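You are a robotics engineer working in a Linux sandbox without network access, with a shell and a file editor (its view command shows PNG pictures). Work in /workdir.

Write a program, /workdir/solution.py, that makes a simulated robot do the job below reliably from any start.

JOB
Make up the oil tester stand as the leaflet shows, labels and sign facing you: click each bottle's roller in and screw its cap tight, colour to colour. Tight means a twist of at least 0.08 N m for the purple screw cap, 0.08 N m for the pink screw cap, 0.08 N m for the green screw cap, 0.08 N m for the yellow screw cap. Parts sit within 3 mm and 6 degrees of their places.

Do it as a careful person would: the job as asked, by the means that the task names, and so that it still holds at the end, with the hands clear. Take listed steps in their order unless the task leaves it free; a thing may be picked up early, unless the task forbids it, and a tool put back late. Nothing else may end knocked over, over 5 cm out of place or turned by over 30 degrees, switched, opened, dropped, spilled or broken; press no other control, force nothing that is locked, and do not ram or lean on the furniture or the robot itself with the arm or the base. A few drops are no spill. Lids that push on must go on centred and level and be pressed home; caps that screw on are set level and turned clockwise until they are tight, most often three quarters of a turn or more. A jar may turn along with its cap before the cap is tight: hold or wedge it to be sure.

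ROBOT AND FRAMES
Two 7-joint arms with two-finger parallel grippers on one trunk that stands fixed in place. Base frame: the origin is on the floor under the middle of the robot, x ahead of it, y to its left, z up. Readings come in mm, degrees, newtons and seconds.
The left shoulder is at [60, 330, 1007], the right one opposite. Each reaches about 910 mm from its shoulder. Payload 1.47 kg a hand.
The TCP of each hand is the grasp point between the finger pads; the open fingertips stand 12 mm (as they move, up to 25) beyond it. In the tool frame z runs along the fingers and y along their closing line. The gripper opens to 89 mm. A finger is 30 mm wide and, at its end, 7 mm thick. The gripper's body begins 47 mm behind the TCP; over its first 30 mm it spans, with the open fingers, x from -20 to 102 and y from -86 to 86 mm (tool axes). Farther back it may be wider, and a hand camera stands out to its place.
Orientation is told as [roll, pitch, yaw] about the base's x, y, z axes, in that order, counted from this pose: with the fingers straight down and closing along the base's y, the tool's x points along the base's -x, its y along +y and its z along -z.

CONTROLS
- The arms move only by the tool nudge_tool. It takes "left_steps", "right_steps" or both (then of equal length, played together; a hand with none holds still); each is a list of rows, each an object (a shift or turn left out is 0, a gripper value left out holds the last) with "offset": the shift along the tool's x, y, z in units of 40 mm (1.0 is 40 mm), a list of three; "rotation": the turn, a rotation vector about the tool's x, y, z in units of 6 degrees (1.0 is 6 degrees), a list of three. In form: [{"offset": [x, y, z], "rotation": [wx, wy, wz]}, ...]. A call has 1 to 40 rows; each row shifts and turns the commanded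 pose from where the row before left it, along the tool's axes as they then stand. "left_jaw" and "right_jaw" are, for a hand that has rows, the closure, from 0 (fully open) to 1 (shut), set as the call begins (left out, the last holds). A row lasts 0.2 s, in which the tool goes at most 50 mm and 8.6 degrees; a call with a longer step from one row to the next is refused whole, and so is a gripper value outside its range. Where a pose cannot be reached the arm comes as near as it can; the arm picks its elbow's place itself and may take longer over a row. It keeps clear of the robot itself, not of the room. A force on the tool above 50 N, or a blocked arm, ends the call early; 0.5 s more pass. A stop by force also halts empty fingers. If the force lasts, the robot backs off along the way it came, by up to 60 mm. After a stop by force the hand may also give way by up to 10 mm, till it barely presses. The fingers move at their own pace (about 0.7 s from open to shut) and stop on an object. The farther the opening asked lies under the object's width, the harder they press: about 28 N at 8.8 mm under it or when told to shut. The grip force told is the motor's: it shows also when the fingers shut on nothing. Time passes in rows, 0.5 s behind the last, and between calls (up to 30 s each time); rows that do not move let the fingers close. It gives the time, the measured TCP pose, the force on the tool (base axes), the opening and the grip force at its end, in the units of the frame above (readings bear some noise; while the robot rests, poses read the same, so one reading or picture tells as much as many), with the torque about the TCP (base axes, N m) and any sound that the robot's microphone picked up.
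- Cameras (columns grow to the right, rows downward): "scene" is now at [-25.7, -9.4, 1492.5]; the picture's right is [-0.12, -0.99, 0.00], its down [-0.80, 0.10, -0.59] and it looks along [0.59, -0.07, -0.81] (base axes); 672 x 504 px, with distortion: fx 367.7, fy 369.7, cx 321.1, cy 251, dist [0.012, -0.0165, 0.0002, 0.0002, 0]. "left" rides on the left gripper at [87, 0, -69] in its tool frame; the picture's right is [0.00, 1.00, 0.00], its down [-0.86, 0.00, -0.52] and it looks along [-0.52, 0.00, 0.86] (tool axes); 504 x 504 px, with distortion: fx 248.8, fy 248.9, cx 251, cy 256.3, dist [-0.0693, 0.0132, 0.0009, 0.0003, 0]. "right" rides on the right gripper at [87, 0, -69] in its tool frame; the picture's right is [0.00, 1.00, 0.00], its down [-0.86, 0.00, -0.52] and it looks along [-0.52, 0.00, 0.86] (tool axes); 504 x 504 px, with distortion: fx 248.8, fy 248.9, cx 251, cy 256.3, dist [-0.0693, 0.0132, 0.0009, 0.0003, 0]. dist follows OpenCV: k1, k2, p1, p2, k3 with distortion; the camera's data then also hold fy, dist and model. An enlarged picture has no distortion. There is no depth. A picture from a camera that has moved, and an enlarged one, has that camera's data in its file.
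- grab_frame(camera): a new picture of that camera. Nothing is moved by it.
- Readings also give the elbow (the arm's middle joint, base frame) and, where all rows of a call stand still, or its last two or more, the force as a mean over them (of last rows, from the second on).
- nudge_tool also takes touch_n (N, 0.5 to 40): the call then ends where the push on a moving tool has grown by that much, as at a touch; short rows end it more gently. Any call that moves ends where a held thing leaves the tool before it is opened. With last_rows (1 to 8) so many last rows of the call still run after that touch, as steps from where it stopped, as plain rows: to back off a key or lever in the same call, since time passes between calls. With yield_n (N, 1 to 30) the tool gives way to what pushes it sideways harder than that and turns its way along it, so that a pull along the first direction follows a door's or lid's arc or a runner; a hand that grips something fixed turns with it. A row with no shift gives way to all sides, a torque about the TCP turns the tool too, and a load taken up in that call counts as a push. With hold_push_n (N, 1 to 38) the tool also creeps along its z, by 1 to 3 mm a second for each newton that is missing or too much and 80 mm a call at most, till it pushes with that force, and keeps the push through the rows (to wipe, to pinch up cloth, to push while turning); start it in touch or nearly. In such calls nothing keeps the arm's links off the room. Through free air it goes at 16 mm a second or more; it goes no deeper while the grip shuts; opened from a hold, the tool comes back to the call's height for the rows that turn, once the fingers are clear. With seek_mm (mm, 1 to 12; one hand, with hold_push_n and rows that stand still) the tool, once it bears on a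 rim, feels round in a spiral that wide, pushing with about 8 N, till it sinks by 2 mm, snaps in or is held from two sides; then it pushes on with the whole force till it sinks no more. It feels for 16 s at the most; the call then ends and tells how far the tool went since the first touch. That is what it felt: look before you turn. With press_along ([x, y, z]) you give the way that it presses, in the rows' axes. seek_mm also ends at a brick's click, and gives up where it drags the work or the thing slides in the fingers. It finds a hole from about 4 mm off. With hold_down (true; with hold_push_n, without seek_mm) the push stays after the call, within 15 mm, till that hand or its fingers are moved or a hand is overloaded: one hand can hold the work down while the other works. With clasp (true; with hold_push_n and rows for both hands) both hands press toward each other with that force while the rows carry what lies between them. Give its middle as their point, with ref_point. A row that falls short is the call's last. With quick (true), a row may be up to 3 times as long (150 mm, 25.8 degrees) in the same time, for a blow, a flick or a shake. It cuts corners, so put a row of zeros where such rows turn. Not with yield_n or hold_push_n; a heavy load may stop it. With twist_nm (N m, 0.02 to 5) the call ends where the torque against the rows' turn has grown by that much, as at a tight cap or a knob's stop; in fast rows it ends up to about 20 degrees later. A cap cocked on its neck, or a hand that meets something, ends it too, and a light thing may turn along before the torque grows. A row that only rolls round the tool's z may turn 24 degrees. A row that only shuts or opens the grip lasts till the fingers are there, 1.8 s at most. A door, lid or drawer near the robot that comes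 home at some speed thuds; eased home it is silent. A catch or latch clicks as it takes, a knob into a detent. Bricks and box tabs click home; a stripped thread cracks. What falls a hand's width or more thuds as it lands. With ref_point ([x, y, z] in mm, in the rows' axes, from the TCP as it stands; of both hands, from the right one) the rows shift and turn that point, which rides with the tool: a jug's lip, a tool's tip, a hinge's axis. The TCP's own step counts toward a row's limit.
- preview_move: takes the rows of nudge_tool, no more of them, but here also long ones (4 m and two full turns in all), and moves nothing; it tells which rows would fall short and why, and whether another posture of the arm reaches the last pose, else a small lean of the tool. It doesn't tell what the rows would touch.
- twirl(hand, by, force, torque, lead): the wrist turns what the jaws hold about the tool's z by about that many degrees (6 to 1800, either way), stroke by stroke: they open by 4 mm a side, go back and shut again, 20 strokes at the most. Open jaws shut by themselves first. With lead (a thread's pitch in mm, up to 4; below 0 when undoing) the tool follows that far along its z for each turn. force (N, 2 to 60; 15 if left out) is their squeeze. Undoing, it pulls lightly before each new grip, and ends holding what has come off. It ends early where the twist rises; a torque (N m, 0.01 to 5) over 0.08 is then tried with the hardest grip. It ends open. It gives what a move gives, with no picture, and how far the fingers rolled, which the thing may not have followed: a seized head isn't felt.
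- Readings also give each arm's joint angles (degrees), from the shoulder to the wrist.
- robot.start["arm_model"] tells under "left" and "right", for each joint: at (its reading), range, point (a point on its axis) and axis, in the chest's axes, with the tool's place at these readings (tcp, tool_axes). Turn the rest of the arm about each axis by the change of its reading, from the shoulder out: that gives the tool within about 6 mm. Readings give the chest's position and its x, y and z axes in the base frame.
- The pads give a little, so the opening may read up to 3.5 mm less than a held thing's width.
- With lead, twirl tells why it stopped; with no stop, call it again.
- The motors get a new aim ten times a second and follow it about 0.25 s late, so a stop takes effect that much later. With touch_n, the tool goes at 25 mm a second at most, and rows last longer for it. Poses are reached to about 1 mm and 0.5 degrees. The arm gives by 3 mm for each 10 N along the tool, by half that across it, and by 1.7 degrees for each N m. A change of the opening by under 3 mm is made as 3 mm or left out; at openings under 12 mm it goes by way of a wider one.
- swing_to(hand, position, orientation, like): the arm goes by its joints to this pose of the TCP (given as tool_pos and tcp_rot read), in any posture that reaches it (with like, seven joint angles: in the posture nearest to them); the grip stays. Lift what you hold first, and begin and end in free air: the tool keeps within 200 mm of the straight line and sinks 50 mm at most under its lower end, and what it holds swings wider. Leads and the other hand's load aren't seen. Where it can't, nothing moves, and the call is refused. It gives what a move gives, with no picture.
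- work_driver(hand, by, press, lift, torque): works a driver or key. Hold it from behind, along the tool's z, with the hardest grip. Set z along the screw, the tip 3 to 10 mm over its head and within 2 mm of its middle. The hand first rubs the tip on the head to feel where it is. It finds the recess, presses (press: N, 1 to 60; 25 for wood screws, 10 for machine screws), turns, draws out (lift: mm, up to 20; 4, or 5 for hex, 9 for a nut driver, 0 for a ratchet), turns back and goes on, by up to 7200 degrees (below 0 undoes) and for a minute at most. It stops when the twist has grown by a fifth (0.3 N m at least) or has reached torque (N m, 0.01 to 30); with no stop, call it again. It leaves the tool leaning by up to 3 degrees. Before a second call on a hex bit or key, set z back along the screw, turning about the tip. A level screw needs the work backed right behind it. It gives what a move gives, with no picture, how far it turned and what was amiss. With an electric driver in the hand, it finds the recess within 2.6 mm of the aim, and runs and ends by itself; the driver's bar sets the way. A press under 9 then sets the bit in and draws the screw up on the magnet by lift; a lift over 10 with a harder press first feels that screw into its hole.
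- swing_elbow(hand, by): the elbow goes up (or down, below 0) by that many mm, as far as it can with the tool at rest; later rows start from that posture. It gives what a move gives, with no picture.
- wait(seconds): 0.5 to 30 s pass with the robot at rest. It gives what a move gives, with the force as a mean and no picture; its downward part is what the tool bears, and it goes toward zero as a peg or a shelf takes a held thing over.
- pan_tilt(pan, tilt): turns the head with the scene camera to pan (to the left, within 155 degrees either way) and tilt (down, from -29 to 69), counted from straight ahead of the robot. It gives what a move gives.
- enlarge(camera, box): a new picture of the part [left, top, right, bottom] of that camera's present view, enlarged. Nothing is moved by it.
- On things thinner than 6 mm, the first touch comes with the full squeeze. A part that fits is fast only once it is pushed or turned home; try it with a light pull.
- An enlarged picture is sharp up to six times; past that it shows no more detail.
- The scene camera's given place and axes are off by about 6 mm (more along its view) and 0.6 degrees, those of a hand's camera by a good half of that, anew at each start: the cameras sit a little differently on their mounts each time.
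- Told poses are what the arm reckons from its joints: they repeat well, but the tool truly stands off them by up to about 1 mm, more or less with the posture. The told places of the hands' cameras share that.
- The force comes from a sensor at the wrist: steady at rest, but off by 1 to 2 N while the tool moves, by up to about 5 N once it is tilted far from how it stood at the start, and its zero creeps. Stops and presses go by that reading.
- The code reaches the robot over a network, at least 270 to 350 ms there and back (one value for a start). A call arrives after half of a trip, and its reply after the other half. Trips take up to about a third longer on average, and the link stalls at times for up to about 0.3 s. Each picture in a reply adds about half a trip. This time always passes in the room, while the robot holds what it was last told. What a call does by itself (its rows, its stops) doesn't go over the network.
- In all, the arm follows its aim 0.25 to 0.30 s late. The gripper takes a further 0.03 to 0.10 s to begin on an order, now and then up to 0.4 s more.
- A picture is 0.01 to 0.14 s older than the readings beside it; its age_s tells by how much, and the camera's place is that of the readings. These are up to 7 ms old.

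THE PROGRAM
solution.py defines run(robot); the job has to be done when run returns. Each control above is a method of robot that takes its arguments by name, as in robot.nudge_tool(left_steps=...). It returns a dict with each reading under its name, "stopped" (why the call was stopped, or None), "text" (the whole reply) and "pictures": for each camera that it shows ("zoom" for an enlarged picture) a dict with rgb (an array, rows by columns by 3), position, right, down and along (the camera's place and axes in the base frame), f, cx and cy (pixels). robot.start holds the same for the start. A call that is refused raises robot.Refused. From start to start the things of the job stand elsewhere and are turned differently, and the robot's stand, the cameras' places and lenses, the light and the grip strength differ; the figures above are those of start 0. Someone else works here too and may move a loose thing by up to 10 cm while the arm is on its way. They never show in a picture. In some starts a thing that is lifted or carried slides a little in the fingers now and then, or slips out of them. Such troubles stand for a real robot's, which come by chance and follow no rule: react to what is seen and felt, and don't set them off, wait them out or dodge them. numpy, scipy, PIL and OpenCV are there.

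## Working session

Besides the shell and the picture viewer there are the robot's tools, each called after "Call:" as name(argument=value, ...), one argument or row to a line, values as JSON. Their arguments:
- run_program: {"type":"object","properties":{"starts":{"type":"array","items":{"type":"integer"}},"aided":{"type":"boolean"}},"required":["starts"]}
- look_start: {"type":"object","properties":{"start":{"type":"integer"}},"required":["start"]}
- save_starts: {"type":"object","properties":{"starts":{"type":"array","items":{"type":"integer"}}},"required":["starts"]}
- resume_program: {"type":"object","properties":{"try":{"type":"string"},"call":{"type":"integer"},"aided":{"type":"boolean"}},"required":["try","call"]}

Start 0 reads:
t: 0.0
left_tool_pos: [387.1, 254.0, 1100.4]
left_tcp_rot: [0.0, 0.0, 0.0]
left_force: [0.0, 0.0, 0.0]
left_torque: [0.0, 0.0, 0.0]
left_gripper_width: 88.9
left_grip_force: 0.0
left_joint angles: [68.6, -38.0, -37.5, 119.6, -22.0, 92.0, -143.4]
left_elbow: [36.0, 479.2, 1263.9]
right_tool_pos: [401.6, -539.3, 1107.0]
right_tcp_rot: [0.0, -0.1, 0.0]
right_force: [0.0, 0.0, 0.0]
right_torque: [0.0, 0.0, 0.0]
right_gripper_width: 88.9
right_grip_force: 0.0
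right_joint angles: [-62.0, -16.5, 25.4, 109.2, 7.1, 85.8, 141.9]
right_elbow: [61.9, -286.0, 1301.1]
chest position: [-0.0, 0.1, 1006.7]
chest axes: [[1.0, 0.0, 0.0], [0.0, 1.0, 0.0], [0.0, 0.0, 1.0]]
head pan, tilt: [-7.0, 53.7]
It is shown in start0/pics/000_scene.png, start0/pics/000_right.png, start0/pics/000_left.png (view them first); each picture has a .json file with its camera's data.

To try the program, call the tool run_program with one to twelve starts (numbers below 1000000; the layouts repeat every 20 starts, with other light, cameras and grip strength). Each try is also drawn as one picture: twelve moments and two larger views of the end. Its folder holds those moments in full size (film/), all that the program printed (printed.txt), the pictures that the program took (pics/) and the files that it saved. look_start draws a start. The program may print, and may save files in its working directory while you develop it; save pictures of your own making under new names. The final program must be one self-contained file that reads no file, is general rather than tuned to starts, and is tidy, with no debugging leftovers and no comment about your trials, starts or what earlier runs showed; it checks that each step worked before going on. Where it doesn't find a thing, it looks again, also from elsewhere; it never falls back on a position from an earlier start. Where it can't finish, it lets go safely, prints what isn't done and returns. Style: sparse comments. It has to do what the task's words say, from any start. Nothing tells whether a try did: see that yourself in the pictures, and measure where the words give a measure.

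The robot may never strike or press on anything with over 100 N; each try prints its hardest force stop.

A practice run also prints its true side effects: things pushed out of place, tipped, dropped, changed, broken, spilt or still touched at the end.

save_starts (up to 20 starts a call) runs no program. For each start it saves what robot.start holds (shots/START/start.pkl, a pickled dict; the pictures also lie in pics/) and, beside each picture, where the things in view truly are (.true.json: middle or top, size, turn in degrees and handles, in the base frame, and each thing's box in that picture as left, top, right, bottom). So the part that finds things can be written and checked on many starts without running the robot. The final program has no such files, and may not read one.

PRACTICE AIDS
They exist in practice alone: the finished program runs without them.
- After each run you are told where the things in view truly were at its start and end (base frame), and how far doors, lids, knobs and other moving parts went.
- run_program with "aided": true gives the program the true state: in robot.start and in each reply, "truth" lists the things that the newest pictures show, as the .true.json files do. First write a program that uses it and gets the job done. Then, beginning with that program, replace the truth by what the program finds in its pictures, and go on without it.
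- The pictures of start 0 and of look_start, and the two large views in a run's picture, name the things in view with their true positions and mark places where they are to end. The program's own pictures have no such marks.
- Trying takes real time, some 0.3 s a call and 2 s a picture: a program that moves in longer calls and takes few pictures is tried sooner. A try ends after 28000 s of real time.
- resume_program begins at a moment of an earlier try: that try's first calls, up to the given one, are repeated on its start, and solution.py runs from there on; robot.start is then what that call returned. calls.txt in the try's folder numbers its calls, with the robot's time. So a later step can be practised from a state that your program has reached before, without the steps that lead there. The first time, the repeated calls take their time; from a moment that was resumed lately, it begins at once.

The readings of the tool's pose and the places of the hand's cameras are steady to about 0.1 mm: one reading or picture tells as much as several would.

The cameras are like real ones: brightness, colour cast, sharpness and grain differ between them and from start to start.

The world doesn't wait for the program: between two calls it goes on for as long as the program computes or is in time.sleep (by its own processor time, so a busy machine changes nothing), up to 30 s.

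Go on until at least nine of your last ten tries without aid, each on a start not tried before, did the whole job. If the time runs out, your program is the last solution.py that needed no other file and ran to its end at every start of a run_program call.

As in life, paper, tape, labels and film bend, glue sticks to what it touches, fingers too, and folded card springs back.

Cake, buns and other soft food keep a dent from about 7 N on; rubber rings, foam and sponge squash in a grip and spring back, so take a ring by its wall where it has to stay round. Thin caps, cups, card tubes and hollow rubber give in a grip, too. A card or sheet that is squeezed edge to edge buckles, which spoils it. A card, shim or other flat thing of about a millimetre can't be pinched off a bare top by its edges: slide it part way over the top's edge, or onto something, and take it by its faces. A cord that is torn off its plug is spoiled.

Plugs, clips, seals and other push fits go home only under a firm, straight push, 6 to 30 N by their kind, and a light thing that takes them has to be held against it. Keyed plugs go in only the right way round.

```bash
cd /workdir; ls -laR . | head -50; cat start0/pics/*.json; nproc; free -g; python3 -c "import cv2, numpy, scipy; print(cv2.__version__, numpy.__version__, scipy.__version__)"
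```

```text
.:
total 16
drwxr-xr-x  4 agent agent 4096 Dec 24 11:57 .
drwxr-xr-x 22 root  root  4096 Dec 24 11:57 ..
drwxr-xr-x  2 agent agent 4096 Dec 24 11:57 pics
drwxr-xr-x  3 agent agent 4096 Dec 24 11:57 start0

./pics:
total 8
drwxr-xr-x 2 agent agent 4096 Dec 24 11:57 .
drwxr-xr-x 4 agent agent 4096 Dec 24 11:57 ..

./start0:
total 12
drwxr-xr-x 3 agent agent 4096 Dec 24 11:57 .
drwxr-xr-x 4 agent agent 4096 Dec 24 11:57 ..
drwxr-xr-x 2 agent agent 4096 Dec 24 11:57 pics

./start0/pics:
total 1168
drwxr-xr-x 2 agent agent   4096 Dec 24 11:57 .
drwxr-xr-x 3 agent agent   4096 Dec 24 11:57 ..
-rw-r--r-- 1 agent agent    271 Jan  1  1970 000_left.json
-rw-r--r-- 1 agent agent 324594 Jan  1  1970 000_left.png
-rw-r--r-- 1 agent agent    269 Jan  1  1970 000_right.json
-rw-r--r-- 1 agent agent 359236 Jan  1  1970 000_right.png
-rw-r--r-- 1 agent agent    272 Jan  1  1970 000_scene.json
-rw-r--r-- 1 agent agent 483945 Jan  1  1970 000_scene.png
{"position": [300.6, 254.2, 1170.2], "right": [-0.0005, 1.0, 0.0006], "down": [0.8556, 0.0001, 0.5177], "along": [0.5177, 0.0008, -0.8556], "f": 248.8, "cx": 251.0, "cy": 256.3, "fy": 248.9, "dist": [-0.0693, 0.0132, 0.0009, 0.0003, 0], "model": "radial", "age_s": 0.028}{"position": [315.8, -539.6, 1176.6], "right": [-0.0021, 1.0, 0.0008], "down": [0.855, 0.0013, 0.5186], "along": [0.5186, 0.0017, -0.855], "f": 248.8, "cx": 251.0, "cy": 256.3, "fy": 248.9, "dist": [-0.0693, 0.0132, 0.0009, 0.0003, 0], "model": "radial", "age_s": 0.05}{"position": [-25.7, -9.4, 1492.5], "right": [-0.1226, -0.9925, 0.0], "down": [-0.8002, 0.0989, -0.5915], "along": [0.587, -0.0725, -0.8063], "f": 367.7, "cx": 321.1, "cy": 251.0, "fy": 369.7, "dist": [0.012, -0.0165, 0.0002, 0.0002, 0], "model": "radial", "age_s": 0.031}2
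               total        used        free      shared  buff/cache   available
Mem:               3           0           3           0           0           3
Swap:              0           0           0
4.12.0 2.3.5 1.16.1
```

View /workdir/start0/pics/000_scene.png

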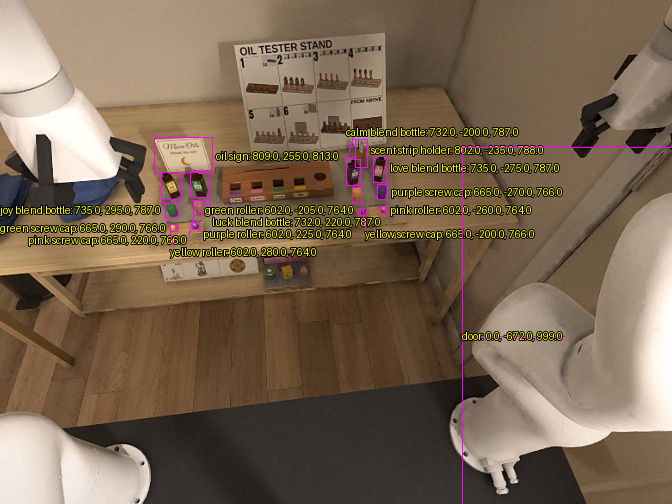

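View /workdir/start0/pics/000_right.png

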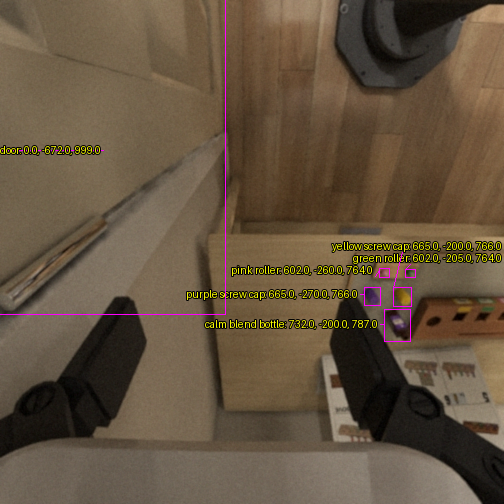

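View /workdir/start0/pics/000_left.png

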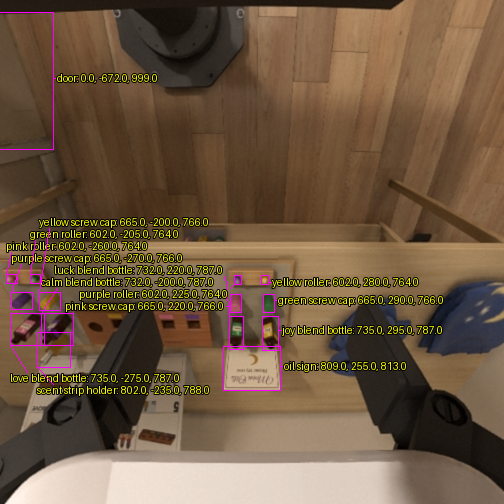

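Call:
save_starts(
  starts=[0,1,2,3,4,5,6,7,8,9,10,11,12,13,14,15,16,17,18,19],
)

```text
shots/0: start.pkl, pics/000_scene.true.json, pics/000_right.true.json, pics/000_left.true.json
shots/1: start.pkl, pics/000_scene.true.json, pics/000_right.true.json, pics/000_left.true.json
shots/2: start.pkl, pics/000_scene.true.json, pics/000_right.true.json, pics/000_left.true.json
shots/3: start.pkl, pics/000_scene.true.json, pics/000_right.true.json, pics/000_left.true.json
shots/4: start.pkl, pics/000_scene.true.json, pics/000_right.true.json, pics/000_left.true.json
shots/5: start.pkl, pics/000_scene.true.json, pics/000_right.true.json, pics/000_left.true.json
shots/6: start.pkl, pics/000_scene.true.json, pics/000_right.true.json, pics/000_left.true.json
shots/7: start.pkl, pics/000_scene.true.json, pics/000_right.true.json, pics/000_left.true.json
shots/8: start.pkl, pics/000_scene.true.json, pics/000_right.true.json, pics/000_left.true.json
shots/9: start.pkl, pics/000_scene.true.json, pics/000_right.true.json, pics/000_left.true.json
shots/10: start.pkl, pics/000_scene.true.json, pics/000_right.true.json, pics/000_left.true.json
shots/11: start.pkl, pics/000_scene.true.json, pics/000_right.true.json, pics/000_left.true.json
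shots/12: start.pkl, pics/000_scene.true.json, pics/000_right.true.json, pics/000_left.true.json
shots/13: start.pkl, pics/000_scene.true.json, pics/000_right.true.json, pics/000_left.true.json
shots/14: start.pkl, pics/000_scene.true.json, pics/000_right.true.json, pics/000_left.true.json
shots/15: start.pkl, pics/000_scene.true.json, pics/000_right.true.json, pics/000_left.true.json
shots/16: start.pkl, pics/000_scene.true.json, pics/000_right.true.json, pics/000_left.true.json
shots/17: start.pkl, pics/000_scene.true.json, pics/000_right.true.json, pics/000_left.true.json
shots/18: start.pkl, pics/000_scene.true.json, pics/000_right.true.json, pics/000_left.true.json
shots/19: start.pkl, pics/000_scene.true.json, pics/000_right.true.json, pics/000_left.true.json
```

Call:
look_start(
  start=1,
)

```text
t: 0.0
left_tool_pos: [391.1, 248.6, 1093.0]
left_tcp_rot: [0.2, -0.2, 0.0]
left_force: [0.0, 0.0, 0.0]
left_torque: [0.0, 0.0, 0.0]
left_gripper_width: 88.7
left_grip_force: 0.0
left_joint angles: [83.3, -45.1, -44.3, 119.4, -30.1, 95.4, -134.4]
left_elbow: [75.0, 514.0, 1239.8]
right_tool_pos: [401.2, -539.7, 1066.8]
right_tcp_rot: [0.0, 0.0, -0.1]
right_force: [0.0, 0.0, 0.0]
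right_torque: [0.0, 0.0, 0.0]
right_gripper_width: 88.7
right_grip_force: 0.1
right_joint angles: [-49.9, -16.0, 15.8, 116.4, 4.4, 79.0, 144.5]
right_elbow: [50.1, -296.1, 1303.1]
chest position: [-0.0, -0.0, 1007.0]
chest axes: [[1.0, 0.0, 0.0], [0.0, 1.0, 0.0], [0.0, 0.0, 1.0]]
head pan, tilt: [5.3, 45.5]
pictures: runs/002_start1/pics/000_scene.png, runs/002_start1/pics/000_right.png, runs/002_start1/pics/000_left.png
```

```bash
cd /workdir; ls -R shots/0; cat shots/0/pics/000_scene.true.json; python3 -c "
import pickle
s=pickle.load(open('shots/0/start.pkl','rb'))
for k,v in s.items():
    if k=='pictures':
        for c,p in v.items(): print(c,{a:(b if a!='rgb' else b.shape) for a,b in p.items()})
    else: print(k,':',v)
"
```

```text
shots/0:
pics
start.pkl

shots/0/pics:
000_left.json
000_left.png
000_left.true.json
000_right.json
000_right.png
000_right.true.json
000_scene.json
000_scene.png
000_scene.true.json
{"time_s": 0.0, "things": [{"name": "calm blend bottle", "centre": [732.0, -200.0, 787.0], "size": [26.0, 26.0, 76.0], "yaw": -76.0, "tilt": 0, "foot_top_z": [749.0, 825.0], "box": [346, 159, 360, 185]}, {"name": "love blend bottle", "centre": [735.0, -275.0, 787.0], "size": [26.0, 26.0, 76.0], "yaw": -112.0, "tilt": 0, "foot_top_z": [749.0, 825.0], "box": [373, 156, 386, 182]}, {"name": "luck blend bottle", "centre": [732.0, 220.0, 787.0], "size": [26.0, 26.0, 76.0], "yaw": -99.0, "tilt": 0, "foot_top_z": [749.0, 825.0], "box": [190, 171, 208, 197]}, {"name": "joy blend bottle", "centre": [735.0, 295.0, 787.0], "size": [26.0, 26.0, 76.0], "yaw": -63.0, "tilt": 0, "foot_top_z": [749.0, 825.0], "box": [161, 172, 181, 199]}, {"name": "oil sign", "centre": [809.0, 255.0, 813.0], "size": [120.0, 2.0, 125.0], "yaw": -90.0, "tilt": 0, "foot_top_z": [751.0, 876.0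], "box": [154, 137, 212, 172]}, {"name": "scent strip holder", "centre": [802.0, -235.0, 788.0], "size": [30.0, 30.0, 79.0], "yaw": 0.0, "tilt": 0, "foot_top_z": [749.0, 828.0], "box": [355, 139, 367, 167]}, {"name": "purple roller", "centre": [602.0, 225.0, 764.0], "size": [15.0, 15.0, 23.0], "yaw": 0.0, "tilt": 0, "foot_top_z": [753.0, 776.0], "box": [192, 222, 199, 229]}, {"name": "purple screw cap", "centre": [665.0, -270.0, 766.0], "size": [23.0, 23.0, 34.0], "yaw": 0.0, "tilt": 0, "foot_top_z": [749.0, 782.0], "box": [377, 184, 387, 199]}, {"name": "pink roller", "centre": [602.0, -260.0, 764.0], "size": [15.0, 15.0, 23.0], "yaw": 0.0, "tilt": 0, "foot_top_z": [753.0, 776.0], "box": [380, 206, 386, 213]}, {"name": "pink screw cap", "centre": [665.0, 220.0, 766.0], "size": [23.0, 23.0, 34.0], "yaw": 0.0, "tilt": 0, "foot_top_z": [749.0, 782.0], "box": [193, 200, 205, 215]}, {"name": "green roller", "centre": [602.0, -205.0, 764.0], "size": [15.0, 15.0, 23.0], "yaw": 0.0, "tilt": 0, "foot_top_z": [753.0, 776.0], "box": [360, 208, 366, 215]}, {"name": "green screw cap", "centre": [665.0, 290.0, 766.0], "size": [23.0, 23.0, 34.0], "yaw": 0.0, "tilt": 0, "foot_top_z": [749.0, 782.0], "box": [165, 203, 178, 217]}, {"name": "yellow roller", "centre": [602.0, 280.0, 764.0], "size": [15.0, 15.0, 23.0], "yaw": 0.0, "tilt": 0, "foot_top_z": [753.0, 776.0], "box": [170, 224, 177, 231]}, {"name": "yellow screw cap", "centre": [665.0, -200.0, 766.0], "size": [23.0, 23.0, 34.0], "yaw": 0.0, "tilt": 0, "foot_top_z": [749.0, 782.0], "box": [352, 187, 361, 202]}, {"name": "door", "centre": [0.0, -672.0, 999.0], "handles": [[-272.0, -592.0, 978.0]], "moves": "turns", "axis": [0.0, 0.0, -1.0], "pivot": [392.0, -648.0, 1000.0], "now": 0.0, "shut_open": [0.0, 100.0], "box": [462, 147,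 680, 524]}]}stopped : None
text : t: 0.0
left_tool_pos: [387.1, 254.0, 1100.4]
left_tcp_rot: [0.0, 0.0, 0.0]
left_force: [0.0, 0.0, 0.0]
left_torque: [0.0, 0.0, 0.0]
left_gripper_width: 88.9
left_grip_force: 0.0
left_joint angles: [68.6, -38.0, -37.5, 119.6, -22.0, 92.0, -143.4]
left_elbow: [36.0, 479.2, 1263.9]
right_tool_pos: [401.6, -539.3, 1107.0]
right_tcp_rot: [0.0, -0.1, 0.0]
right_force: [0.0, 0.0, 0.0]
right_torque: [0.0, 0.0, 0.0]
right_gripper_width: 88.9
right_grip_force: 0.0
right_joint angles: [-62.0, -16.5, 25.4, 109.2, 7.1, 85.8, 141.9]
right_elbow: [61.9, -286.0, 1301.1]
chest position: [-0.0, 0.1, 1006.7]
chest axes: [[1.0, 0.0, 0.0], [0.0, 1.0, 0.0], [0.0, 0.0, 1.0]]
head pan, tilt: [-7.0, 53.7]
t : 0.0
left_tool_pos : [387.1, 254.0, 1100.4]
left_tcp_rot : [0.0, 0.0, 0.0]
left_force : [0.0, 0.0, 0.0]
left_torque : [0.0, 0.0, 0.0]
left_gripper_width : 88.9
left_grip_force : 0.0
left_joint angles : [68.6, -38.0, -37.5, 119.6, -22.0, 92.0, -143.4]
left_elbow : [36.0, 479.2, 1263.9]
right_tool_pos : [401.6, -539.3, 1107.0]
right_tcp_rot : [0.0, -0.1, 0.0]
right_force : [0.0, 0.0, 0.0]
right_torque : [0.0, 0.0, 0.0]
right_gripper_width : 88.9
right_grip_force : 0.0
right_joint angles : [-62.0, -16.5, 25.4, 109.2, 7.1, 85.8, 141.9]
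right_elbow : [61.9, -286.0, 1301.1]
chest position : [-0.0, 0.1, 1006.7]
chest axes : [[1.0, 0.0, 0.0], [0.0, 1.0, 0.0], [0.0, 0.0, 1.0]]
head pan, tilt : [-7.0, 53.7]
scene {'position': array([ -25.7,   -9.4, 1492.5]), 'right': array([-0.1226, -0.9925,  0.    ]), 'down': array([-0.8002,  0.0989, -0.5915]), 'along': array([ 0.587 , -0.0725, -0.8063]), 'f': 367.7, 'cx': 321.1, 'cy': 251.0, 'fy': 369.7, 'dist': array([ 0.012 , -0.0165,  0.0002,  0.0002,  0.    ]), 'model': 'radial', 'age_s': 0.031, 'rgb': (504, 672, 3)}
right {'position': array([ 315.8, -539.6, 1176.6]), 'right': array([-2.1e-03,  1.0e+00,  8.0e-04]), 'down': array([0.855 , 0.0013, 0.5186]), 'along': array([ 0.5186,  0.0017, -0.855 ]), 'f': 248.8, 'cx': 251.0, 'cy': 256.3, 'fy': 248.9, 'dist': array([-0.0693,  0.0132,  0.0009,  0.0003,  0.    ]), 'model': 'radial', 'age_s': 0.05, 'rgb': (504, 504, 3)}
left {'position': array([ 300.6,  254.2, 1170.2]), 'right': array([-5.e-04,  1.e+00,  6.e-04]), 'down': array([8.556e-01, 1.000e-04, 5.177e-01]), 'along': array([ 5.177e-01,  8.000e-04, -8.556e-01]), 'f': 248.8, 'cx': 251.0, 'cy': 256.3, 'fy': 248.9, 'dist': array([-0.0693,  0.0132,  0.0009,  0.0003,  0.    ]), 'model': 'radial', 'age_s': 0.028, 'rgb': (504, 504, 3)}
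arm_model : {'left': {'at': [68.59, -37.95, -37.46, 119.63, -22.01, 91.97, -143.37], 'range': [[-175.0, 175.0], [-116.0, 118.0], [-175.0, 175.0], [-3.0, 181.0], [-175.0, 175.0], [-95.0, 178.0], [-175.0, 175.0]], 'point': [[60.0, 330.0, 0.0], [60.0, 330.0, 0.0], [-5.8, 497.8, 231.0], [36.0, 478.8, 256.7], [325.9, 299.2, 340.3], [325.9, 299.2, 340.3], [386.9, 253.9, 243.3]], 'axis': [[0.0, 0.0, -1.0], [0.931, 0.365, 0.0], [0.2245, -0.5726, -0.7885], [0.5639, 0.7363, -0.3741], [-0.8018, 0.5966, -0.0345], [0.597, 0.8023, 0.0005], [-0.0003, -0.0003, 1.0]], 'slides': [False, False, False, False, False, False, False], 'tcp': [386.9, 253.9, 93.5], 'tool_axes': [[-1.0, 0.0004, -0.0003], [0.0004, 1.0, 0.0003], [0.0003, 0.0003, -1.0]]}, 'right': {'at': [-62.03, -16.54, 25.42, 109.15, 7.11, 85.82, 141.9], 'range': [[-175.0, 175.0], [-116.0, 118.0], [-175.0, 175.0], [-3.0, 181.0], [-175.0, 175.0], [-95.0, 178.0], [-175.0, 175.0]], 'point': [[60.0, -330.0, 0.0], [60.0, -330.0, 0.0], [20.9, -256.3, 280.9], [62.1, -285.9, 294.4], [341.3, -492.4, 346.6], [341.3, -492.4, 346.6], [401.3, -539.2, 249.7]], 'axis': [[0.0, 0.0, 1.0], [0.8832, 0.469, 0.0], [-0.1335, 0.2515, 0.9586], [0.6048, 0.787, -0.1222], [0.7855, -0.6147, -0.0716], [0.6164, 0.7874, 0.0012], [0.0017, 0.0002, -1.0]], 'slides': [False, False, False, False, False, False, False], 'tcp': [401.6, -539.2, 99.9], 'tool_axes': [[-1.0, -0.0009, -0.0017], [-0.0009, 1.0, 0.0002], [0.0017, 0.0002, -1.0]]}}
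```

View /workdir/runs/002_start1/pics/000_scene.png

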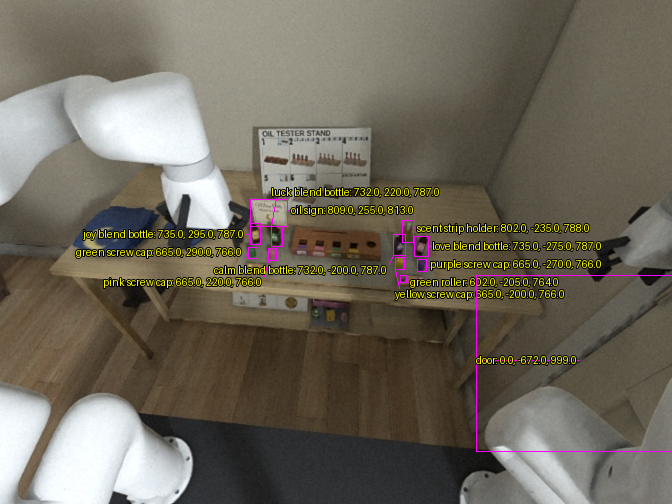

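```bash
cd /workdir; python3 -c "
import json,pickle
for s in range(20):
    T={}
    for c in ['scene','left','right']:
        for t in json.load(open(f'shots/{s}/pics/000_{c}.true.json'))['things']:
            T[t['name']]=t
    st=pickle.load(open(f'shots/{s}/start.pkl','rb'))
    print('==',s,st['left_tool_pos'],st['right_tool_pos'],st['head pan, tilt'],st['chest position'])
    print('; '.join(f\"{n.replace(' blend','').replace(' screw','')}:{[int(x) for x in t['centre']]},{t.get('yaw')}\" for n,t in T.items()))
"
python3 -c "
import cv2,numpy as np,pickle
ims=[pickle.load(open(f'/workdir/shots/{s}/start.pkl','rb'))['pictures']['scene']['rgb'][:,:,::-1] for s in range(20)]
for k in range(2):
    rows=[np.hstack([ims[k*9+r*3+c] for c in range(3)]) for r in range(3)]
    cv2.imwrite(f'/workdir/pics/m{k}.png',np.vstack(rows))
"
```

```text
== 0 [387.1, 254.0, 1100.4] [401.6, -539.3, 1107.0] [-7.0, 53.7] [-0.0, 0.1, 1006.7]
calm bottle:[732, -200, 787],-76.0; love bottle:[735, -275, 787],-112.0; luck bottle:[732, 220, 787],-99.0; joy bottle:[735, 295, 787],-63.0; oil sign:[809, 255, 813],-90.0; scent strip holder:[802, -235, 788],0.0; purple roller:[602, 225, 764],0.0; purple cap:[665, -270, 766],0.0; pink roller:[602, -260, 764],0.0; pink cap:[665, 220, 766],0.0; green roller:[602, -205, 764],0.0; green cap:[665, 290, 766],0.0; yellow roller:[602, 280, 764],0.0; yellow cap:[665, -200, 766],0.0; door:[0, -672, 999],None
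== 1 [391.1, 248.6, 1093.0] [401.2, -539.7, 1066.8] [5.3, 45.5] [-0.0, -0.0, 1007.0]
calm bottle:[732, -200, 787],-76.0; love bottle:[735, -275, 787],-112.0; luck bottle:[732, 220, 787],-99.0; joy bottle:[735, 295, 787],-63.0; oil sign:[809, 255, 813],-90.0; scent strip holder:[802, -235, 788],0.0; purple roller:[602, 225, 764],0.0; purple cap:[665, -270, 766],0.0; pink roller:[602, -260, 764],0.0; pink cap:[665, 220, 766],0.0; green roller:[602, -205, 764],0.0; green cap:[665, 290, 766],0.0; yellow roller:[602, 280, 764],0.0; yellow cap:[665, -200, 766],0.0; door:[0, -672, 999],None
== 2 [442.6, 327.2, 1045.6] [389.0, -45.8, 1066.6] [4.1, 46.5] [0.3, -0.2, 1007.1]
calm bottle:[732, -200, 787],-76.0; love bottle:[735, -275, 787],-112.0; luck bottle:[732, 220, 787],-99.0; joy bottle:[735, 295, 787],-63.0; oil sign:[809, 255, 813],-90.0; scent strip holder:[802, -235, 788],0.0; purple roller:[602, 225, 764],0.0; purple cap:[665, -270, 766],0.0; pink roller:[602, -260, 764],0.0; pink cap:[665, 220, 766],0.0; green roller:[602, -205, 764],0.0; green cap:[665, 290, 766],0.0; yellow roller:[602, 280, 764],0.0; yellow cap:[665, -200, 766],0.0
== 3 [414.3, 305.2, 1056.8] [445.4, -123.9, 1059.2] [4.6, 46.9] [0.0, 0.1, 1007.0]
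calm bottle:[732, -200, 787],-76.0; love bottle:[735, -275, 787],-112.0; luck bottle:[732, 220, 787],-99.0; joy bottle:[735, 295, 787],-63.0; oil sign:[809, 255, 813],-90.0; scent strip holder:[802, -235, 788],0.0; purple roller:[602, 225, 764],0.0; purple cap:[665, -270, 766],0.0; pink roller:[602, -260, 764],0.0; pink cap:[665, 220, 766],0.0; green roller:[602, -205, 764],0.0; green cap:[665, 290, 766],0.0; yellow roller:[602, 280, 764],0.0; yellow cap:[665, -200, 766],0.0; oil work board:[702, 10, 753],-90.0; tester stand:[737, 10, 764],-90.0
== 4 [561.6, 359.6, 997.4] [387.1, -58.0, 1090.6] [-0.7, 46.1] [-0.2, 0.1, 1007.0]
calm bottle:[732, -200, 787],-76.0; love bottle:[735, -275, 787],-112.0; luck bottle:[732, 220, 787],-99.0; joy bottle:[735, 295, 787],-63.0; oil sign:[809, 255, 813],-90.0; scent strip holder:[802, -235, 788],0.0; purple roller:[602, 225, 764],0.0; purple cap:[665, -270, 766],0.0; pink roller:[602, -260, 764],0.0; pink cap:[665, 220, 766],0.0; green roller:[602, -205, 764],0.0; green cap:[665, 290, 766],0.0; yellow roller:[602, 280, 764],0.0; yellow cap:[665, -200, 766],0.0; moon t-shirt:[785, 531, 775],None; oil work board:[702, 10, 753],-90.0
== 5 [462.6, 266.9, 1007.3] [488.9, -92.7, 1087.7] [-2.3, 45.9] [0.0, -0.0, 1007.2]
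calm bottle:[732, -200, 787],-76.0; love bottle:[735, -275, 787],-112.0; luck bottle:[732, 220, 787],-99.0; joy bottle:[735, 295, 787],-63.0; oil sign:[809, 255, 813],-90.0; scent strip holder:[802, -235, 788],0.0; purple roller:[602, 225, 764],0.0; purple cap:[665, -270, 766],0.0; pink roller:[602, -260, 764],0.0; pink cap:[665, 220, 766],0.0; green roller:[602, -205, 764],0.0; green cap:[665, 290, 766],0.0; yellow roller:[602, 280, 764],0.0; yellow cap:[665, -200, 766],0.0; oil work board:[702, 10, 753],-90.0; tester stand:[737, 10, 764],-90.0
== 6 [391.8, 245.3, 1085.8] [401.9, -538.6, 1077.1] [11.8, 52.9] [-0.1, -0.2, 1006.9]
calm bottle:[732, -200, 787],-76.0; love bottle:[735, -275, 787],-112.0; luck bottle:[732, 220, 787],-99.0; joy bottle:[735, 295, 787],-63.0; oil sign:[809, 255, 813],-90.0; scent strip holder:[802, -235, 788],0.0; purple roller:[602, 225, 764],0.0; purple cap:[665, -270, 766],0.0; pink roller:[602, -260, 764],0.0; pink cap:[665, 220, 766],0.0; green roller:[602, -205, 764],0.0; green cap:[665, 290, 766],0.0; yellow roller:[602, 280, 764],0.0; yellow cap:[665, -200, 766],0.0; door:[0, -672, 999],None
== 7 [461.5, 257.5, 1013.8] [458.7, -64.6, 1016.0] [3.3, 47.2] [-0.0, -0.2, 1007.1]
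calm bottle:[732, -200, 787],-76.0; love bottle:[735, -275, 787],-112.0; luck bottle:[732, 220, 787],-99.0; joy bottle:[735, 295, 787],-63.0; oil sign:[809, 255, 813],-90.0; scent strip holder:[802, -235, 788],0.0; purple roller:[602, 225, 764],0.0; purple cap:[665, -270, 766],0.0; pink roller:[602, -260, 764],0.0; pink cap:[665, 220, 766],0.0; green roller:[602, -205, 764],0.0; green cap:[665, 290, 766],0.0; yellow roller:[602, 280, 764],0.0; yellow cap:[665, -200, 766],0.0; oil work board:[702, 10, 753],-90.0; tester stand:[737, 10, 764],-90.0
== 8 [397.2, 238.3, 1043.6] [401.9, -539.0, 1036.4] [3.5, 33.4] [-0.0, 0.2, 1007.1]
calm bottle:[732, -200, 787],-76.0; love bottle:[735, -275, 787],-112.0; luck bottle:[732, 220, 787],-99.0; joy bottle:[735, 295, 787],-63.0; oil sign:[809, 255, 813],-90.0; scent strip holder:[802, -235, 788],0.0; purple roller:[602, 225, 764],0.0; purple cap:[665, -270, 766],0.0; pink roller:[602, -260, 764],0.0; pink cap:[665, 220, 766],0.0; green roller:[602, -205, 764],0.0; green cap:[665, 290, 766],0.0; yellow roller:[602, 280, 764],0.0; yellow cap:[665, -200, 766],0.0; door:[0, -672, 999],None
== 9 [379.4, 265.0, 1067.1] [452.9, -95.2, 995.9] [-6.1, 42.8] [0.1, -0.1, 1007.1]
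calm bottle:[732, -200, 787],-76.0; love bottle:[735, -275, 787],-112.0; luck bottle:[732, 220, 787],-99.0; joy bottle:[735, 295, 787],-63.0; oil sign:[809, 255, 813],-90.0; scent strip holder:[802, -235, 788],0.0; purple roller:[602, 225, 764],0.0; purple cap:[665, -270, 766],0.0; pink roller:[602, -260, 764],0.0; pink cap:[665, 220, 766],0.0; green roller:[602, -205, 764],0.0; green cap:[665, 290, 766],0.0; yellow roller:[602, 280, 764],0.0; yellow cap:[665, -200, 766],0.0; oil work board:[702, 10, 753],-90.0; tester stand:[737, 10, 764],-90.0
== 10 [459.2, 270.8, 997.4] [388.5, -47.5, 1095.8] [-1.7, 46.9] [0.0, 0.0, 1007.0]
calm bottle:[732, -200, 787],-76.0; love bottle:[735, -275, 787],-112.0; luck bottle:[732, 220, 787],-99.0; joy bottle:[735, 295, 787],-63.0; oil sign:[809, 255, 813],-90.0; scent strip holder:[802, -235, 788],0.0; purple roller:[602, 225, 764],0.0; purple cap:[665, -270, 766],0.0; pink roller:[602, -260, 764],0.0; pink cap:[665, 220, 766],0.0; green roller:[602, -205, 764],0.0; green cap:[665, 290, 766],0.0; yellow roller:[602, 280, 764],0.0; yellow cap:[665, -200, 766],0.0; oil work board:[702, 10, 753],-90.0; tester stand:[737, 10, 764],-90.0
== 11 [364.9, 285.7, 1103.0] [401.4, -539.4, 1058.1] [1.7, 36.7] [0.1, -0.0, 1007.0]
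calm bottle:[732, -200, 787],-76.0; love bottle:[735, -275, 787],-112.0; luck bottle:[732, 220, 787],-99.0; joy bottle:[735, 295, 787],-63.0; oil sign:[809, 255, 813],-90.0; scent strip holder:[802, -235, 788],0.0; purple roller:[602, 225, 764],0.0; purple cap:[665, -270, 766],0.0; pink roller:[602, -260, 764],0.0; pink cap:[665, 220, 766],0.0; green roller:[602, -205, 764],0.0; green cap:[665, 290, 766],0.0; yellow roller:[602, 280, 764],0.0; yellow cap:[665, -200, 766],0.0; door:[0, -672, 999],None
== 12 [380.3, 264.0, 1102.3] [384.4, -73.7, 1080.9] [-1.1, 46.8] [0.0, 0.1, 1006.8]
calm bottle:[732, -200, 787],-76.0; love bottle:[735, -275, 787],-112.0; luck bottle:[732, 220, 787],-99.0; joy bottle:[735, 295, 787],-63.0; oil sign:[809, 255, 813],-90.0; scent strip holder:[802, -235, 788],0.0; purple roller:[602, 225, 764],0.0; purple cap:[665, -270, 766],0.0; pink roller:[602, -260, 764],0.0; pink cap:[665, 220, 766],0.0; green roller:[602, -205, 764],0.0; green cap:[665, 290, 766],0.0; yellow roller:[602, 280, 764],0.0; yellow cap:[665, -200, 766],0.0
== 13 [397.9, 236.2, 1038.4] [389.3, -39.4, 1062.7] [-2.5, 46.4] [0.1, -0.0, 1007.0]
calm bottle:[732, -200, 787],-76.0; love bottle:[735, -275, 787],-112.0; luck bottle:[732, 220, 787],-99.0; joy bottle:[735, 295, 787],-63.0; oil sign:[809, 255, 813],-90.0; scent strip holder:[802, -235, 788],0.0; purple roller:[602, 225, 764],0.0; purple cap:[665, -270, 766],0.0; pink roller:[602, -260, 764],0.0; pink cap:[665, 220, 766],0.0; green roller:[602, -205, 764],0.0; green cap:[665, 290, 766],0.0; yellow roller:[602, 280, 764],0.0; yellow cap:[665, -200, 766],0.0; oil work board:[702, 10, 753],-90.0
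== 14 [436.5, 314.1, 996.5] [401.3, -539.4, 1079.7] [7.0, 43.5] [-0.0, 0.1, 1006.9]
calm bottle:[732, -200, 787],-76.0; love bottle:[735, -275, 787],-112.0; luck bottle:[732, 220, 787],-99.0; joy bottle:[735, 295, 787],-63.0; oil sign:[809, 255, 813],-90.0; scent strip holder:[802, -235, 788],0.0; purple roller:[602, 225, 764],0.0; purple cap:[665, -270, 766],0.0; pink roller:[602, -260, 764],0.0; pink cap:[665, 220, 766],0.0; green roller:[602, -205, 764],0.0; green cap:[665, 290, 766],0.0; yellow roller:[602, 280, 764],0.0; yellow cap:[665, -200, 766],0.0; door:[0, -672, 999],None
== 15 [381.3, 261.7, 1095.3] [401.6, -539.1, 1102.0] [-6.7, 43.1] [-0.1, -0.1, 1006.9]
calm bottle:[732, -200, 787],-76.0; love bottle:[735, -275, 787],-112.0; luck bottle:[732, 220, 787],-99.0; joy bottle:[735, 295, 787],-63.0; oil sign:[809, 255, 813],-90.0; scent strip holder:[802, -235, 788],0.0; purple roller:[602, 225, 764],0.0; purple cap:[665, -270, 766],0.0; pink roller:[602, -260, 764],0.0; pink cap:[665, 220, 766],0.0; green roller:[602, -205, 764],0.0; green cap:[665, 290, 766],0.0; yellow roller:[602, 280, 764],0.0; yellow cap:[665, -200, 766],0.0; door:[0, -672, 999],None
== 16 [391.2, 246.5, 1061.5] [455.1, -83.7, 1003.6] [-0.1, 45.9] [-0.1, -0.0, 1006.9]
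calm bottle:[732, -200, 787],-76.0; love bottle:[735, -275, 787],-112.0; luck bottle:[732, 220, 787],-99.0; joy bottle:[735, 295, 787],-63.0; oil sign:[809, 255, 813],-90.0; scent strip holder:[802, -235, 788],0.0; purple roller:[602, 225, 764],0.0; purple cap:[665, -270, 766],0.0; pink roller:[602, -260, 764],0.0; pink cap:[665, 220, 766],0.0; green roller:[602, -205, 764],0.0; green cap:[665, 290, 766],0.0; yellow roller:[602, 280, 764],0.0; yellow cap:[665, -200, 766],0.0; oil work board:[702, 10, 753],-90.0; tester stand:[737, 10, 764],-90.0
== 17 [415.1, 335.5, 1035.2] [457.7, -70.3, 1047.3] [3.5, 46.0] [-0.0, 0.1, 1007.1]
calm bottle:[732, -200, 787],-76.0; love bottle:[735, -275, 787],-112.0; luck bottle:[732, 220, 787],-99.0; joy bottle:[735, 295, 787],-63.0; oil sign:[809, 255, 813],-90.0; scent strip holder:[802, -235, 788],0.0; purple roller:[602, 225, 764],0.0; purple cap:[665, -270, 766],0.0; pink roller:[602, -260, 764],0.0; pink cap:[665, 220, 766],0.0; green roller:[602, -205, 764],0.0; green cap:[665, 290, 766],0.0; yellow roller:[602, 280, 764],0.0; yellow cap:[665, -200, 766],0.0; oil work board:[702, 10, 753],-90.0; tester stand:[737, 10, 764],-90.0
== 18 [404.4, 226.7, 1094.8] [459.8, -53.5, 1002.4] [1.2, 46.0] [0.0, -0.1, 1007.0]
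calm bottle:[732, -200, 787],-76.0; love bottle:[735, -275, 787],-112.0; luck bottle:[732, 220, 787],-99.0; joy bottle:[735, 295, 787],-63.0; oil sign:[809, 255, 813],-90.0; scent strip holder:[802, -235, 788],0.0; purple roller:[602, 225, 764],0.0; purple cap:[665, -270, 766],0.0; pink roller:[602, -260, 764],0.0; pink cap:[665, 220, 766],0.0; green roller:[602, -205, 764],0.0; green cap:[665, 290, 766],0.0; yellow roller:[602, 280, 764],0.0; yellow cap:[665, -200, 766],0.0; oil work board:[702, 10, 753],-90.0; tester stand:[737, 10, 764],-90.0
== 19 [391.1, 247.7, 1046.7] [401.9, -539.0, 1040.6] [-6.8, 45.3] [-0.1, -0.0, 1006.9]
calm bottle:[732, -200, 787],-76.0; love bottle:[735, -275, 787],-112.0; luck bottle:[732, 220, 787],-99.0; joy bottle:[735, 295, 787],-63.0; oil sign:[809, 255, 813],-90.0; scent strip holder:[802, -235, 788],0.0; purple roller:[602, 225, 764],0.0; purple cap:[665, -270, 766],0.0; pink roller:[602, -260, 764],0.0; pink cap:[665, 220, 766],0.0; green roller:[602, -205, 764],0.0; green cap:[665, 290, 766],0.0; yellow roller:[602, 280, 764],0.0; yellow cap:[665, -200, 766],0.0; door:[0, -672, 999],None
```

View /workdir/pics/m0.png

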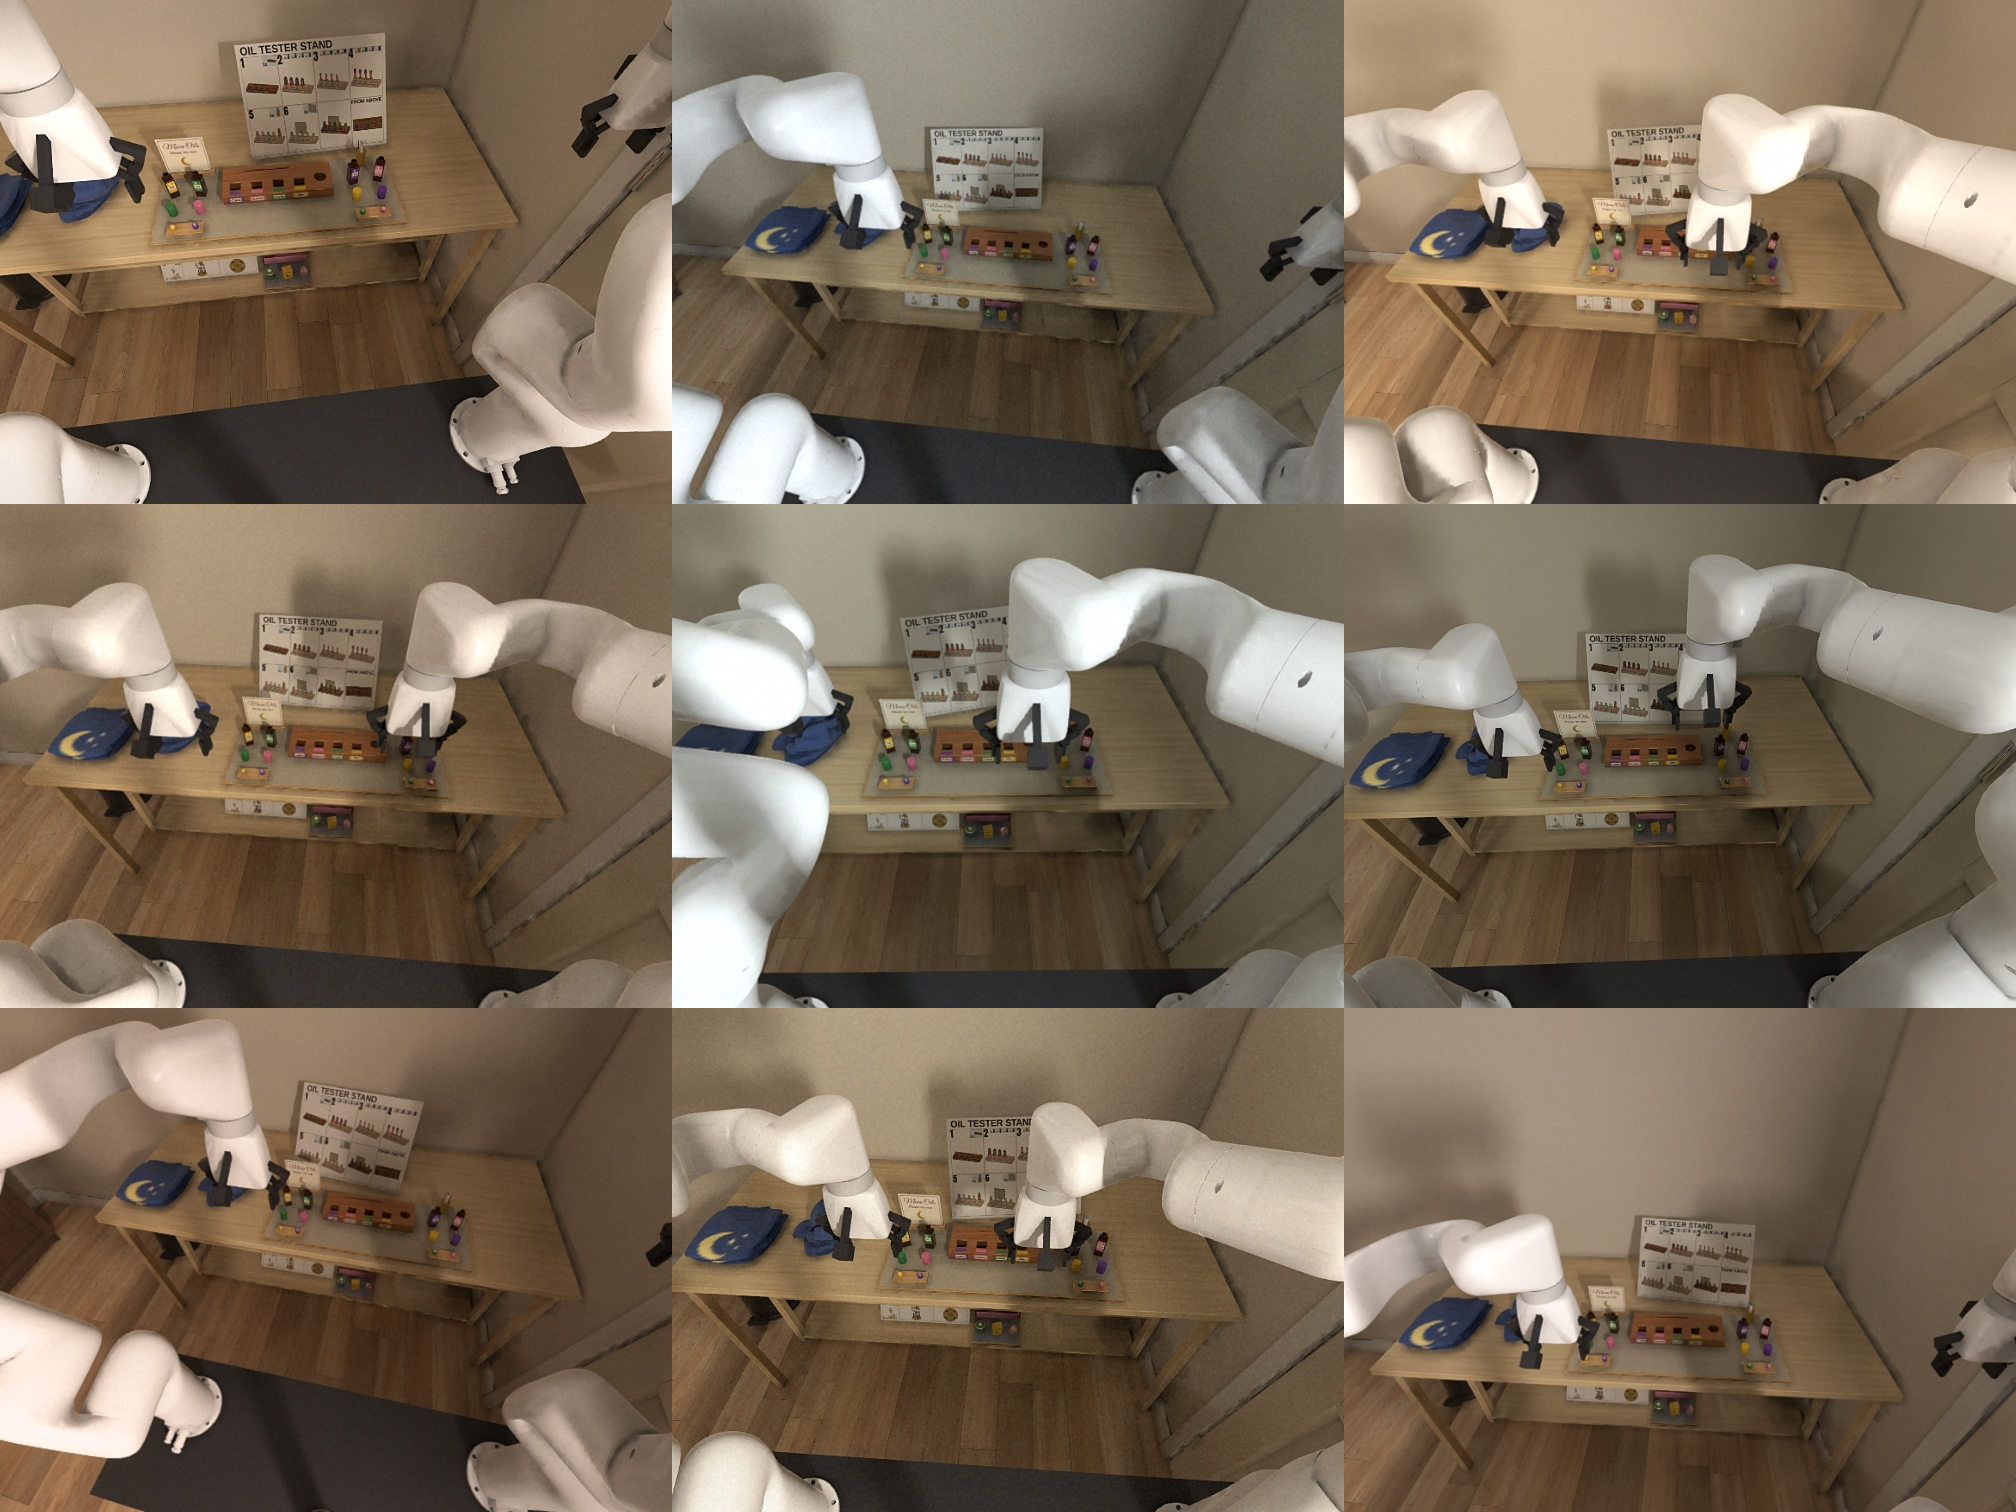

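```bash
cd /workdir; cat > solution.py <<'EOF'
import numpy as np
def run(robot):
    print(robot.start.keys())
    for box in ([225,25,395,165],[230,45,315,110],[305,35,390,100],[240,95,325,160],[310,85,395,150],[215,145,340,215],[145,130,230,245],[335,130,410,230]):
        r=robot.enlarge(camera='scene',box=box)
        print(r['text'])
        print({k:(v if k!='rgb' else v.shape) for k,v in r['pictures']['zoom'].items()})
    print(r.keys())
    print(r.get('truth'))
EOF
```

```text
(no output)
```

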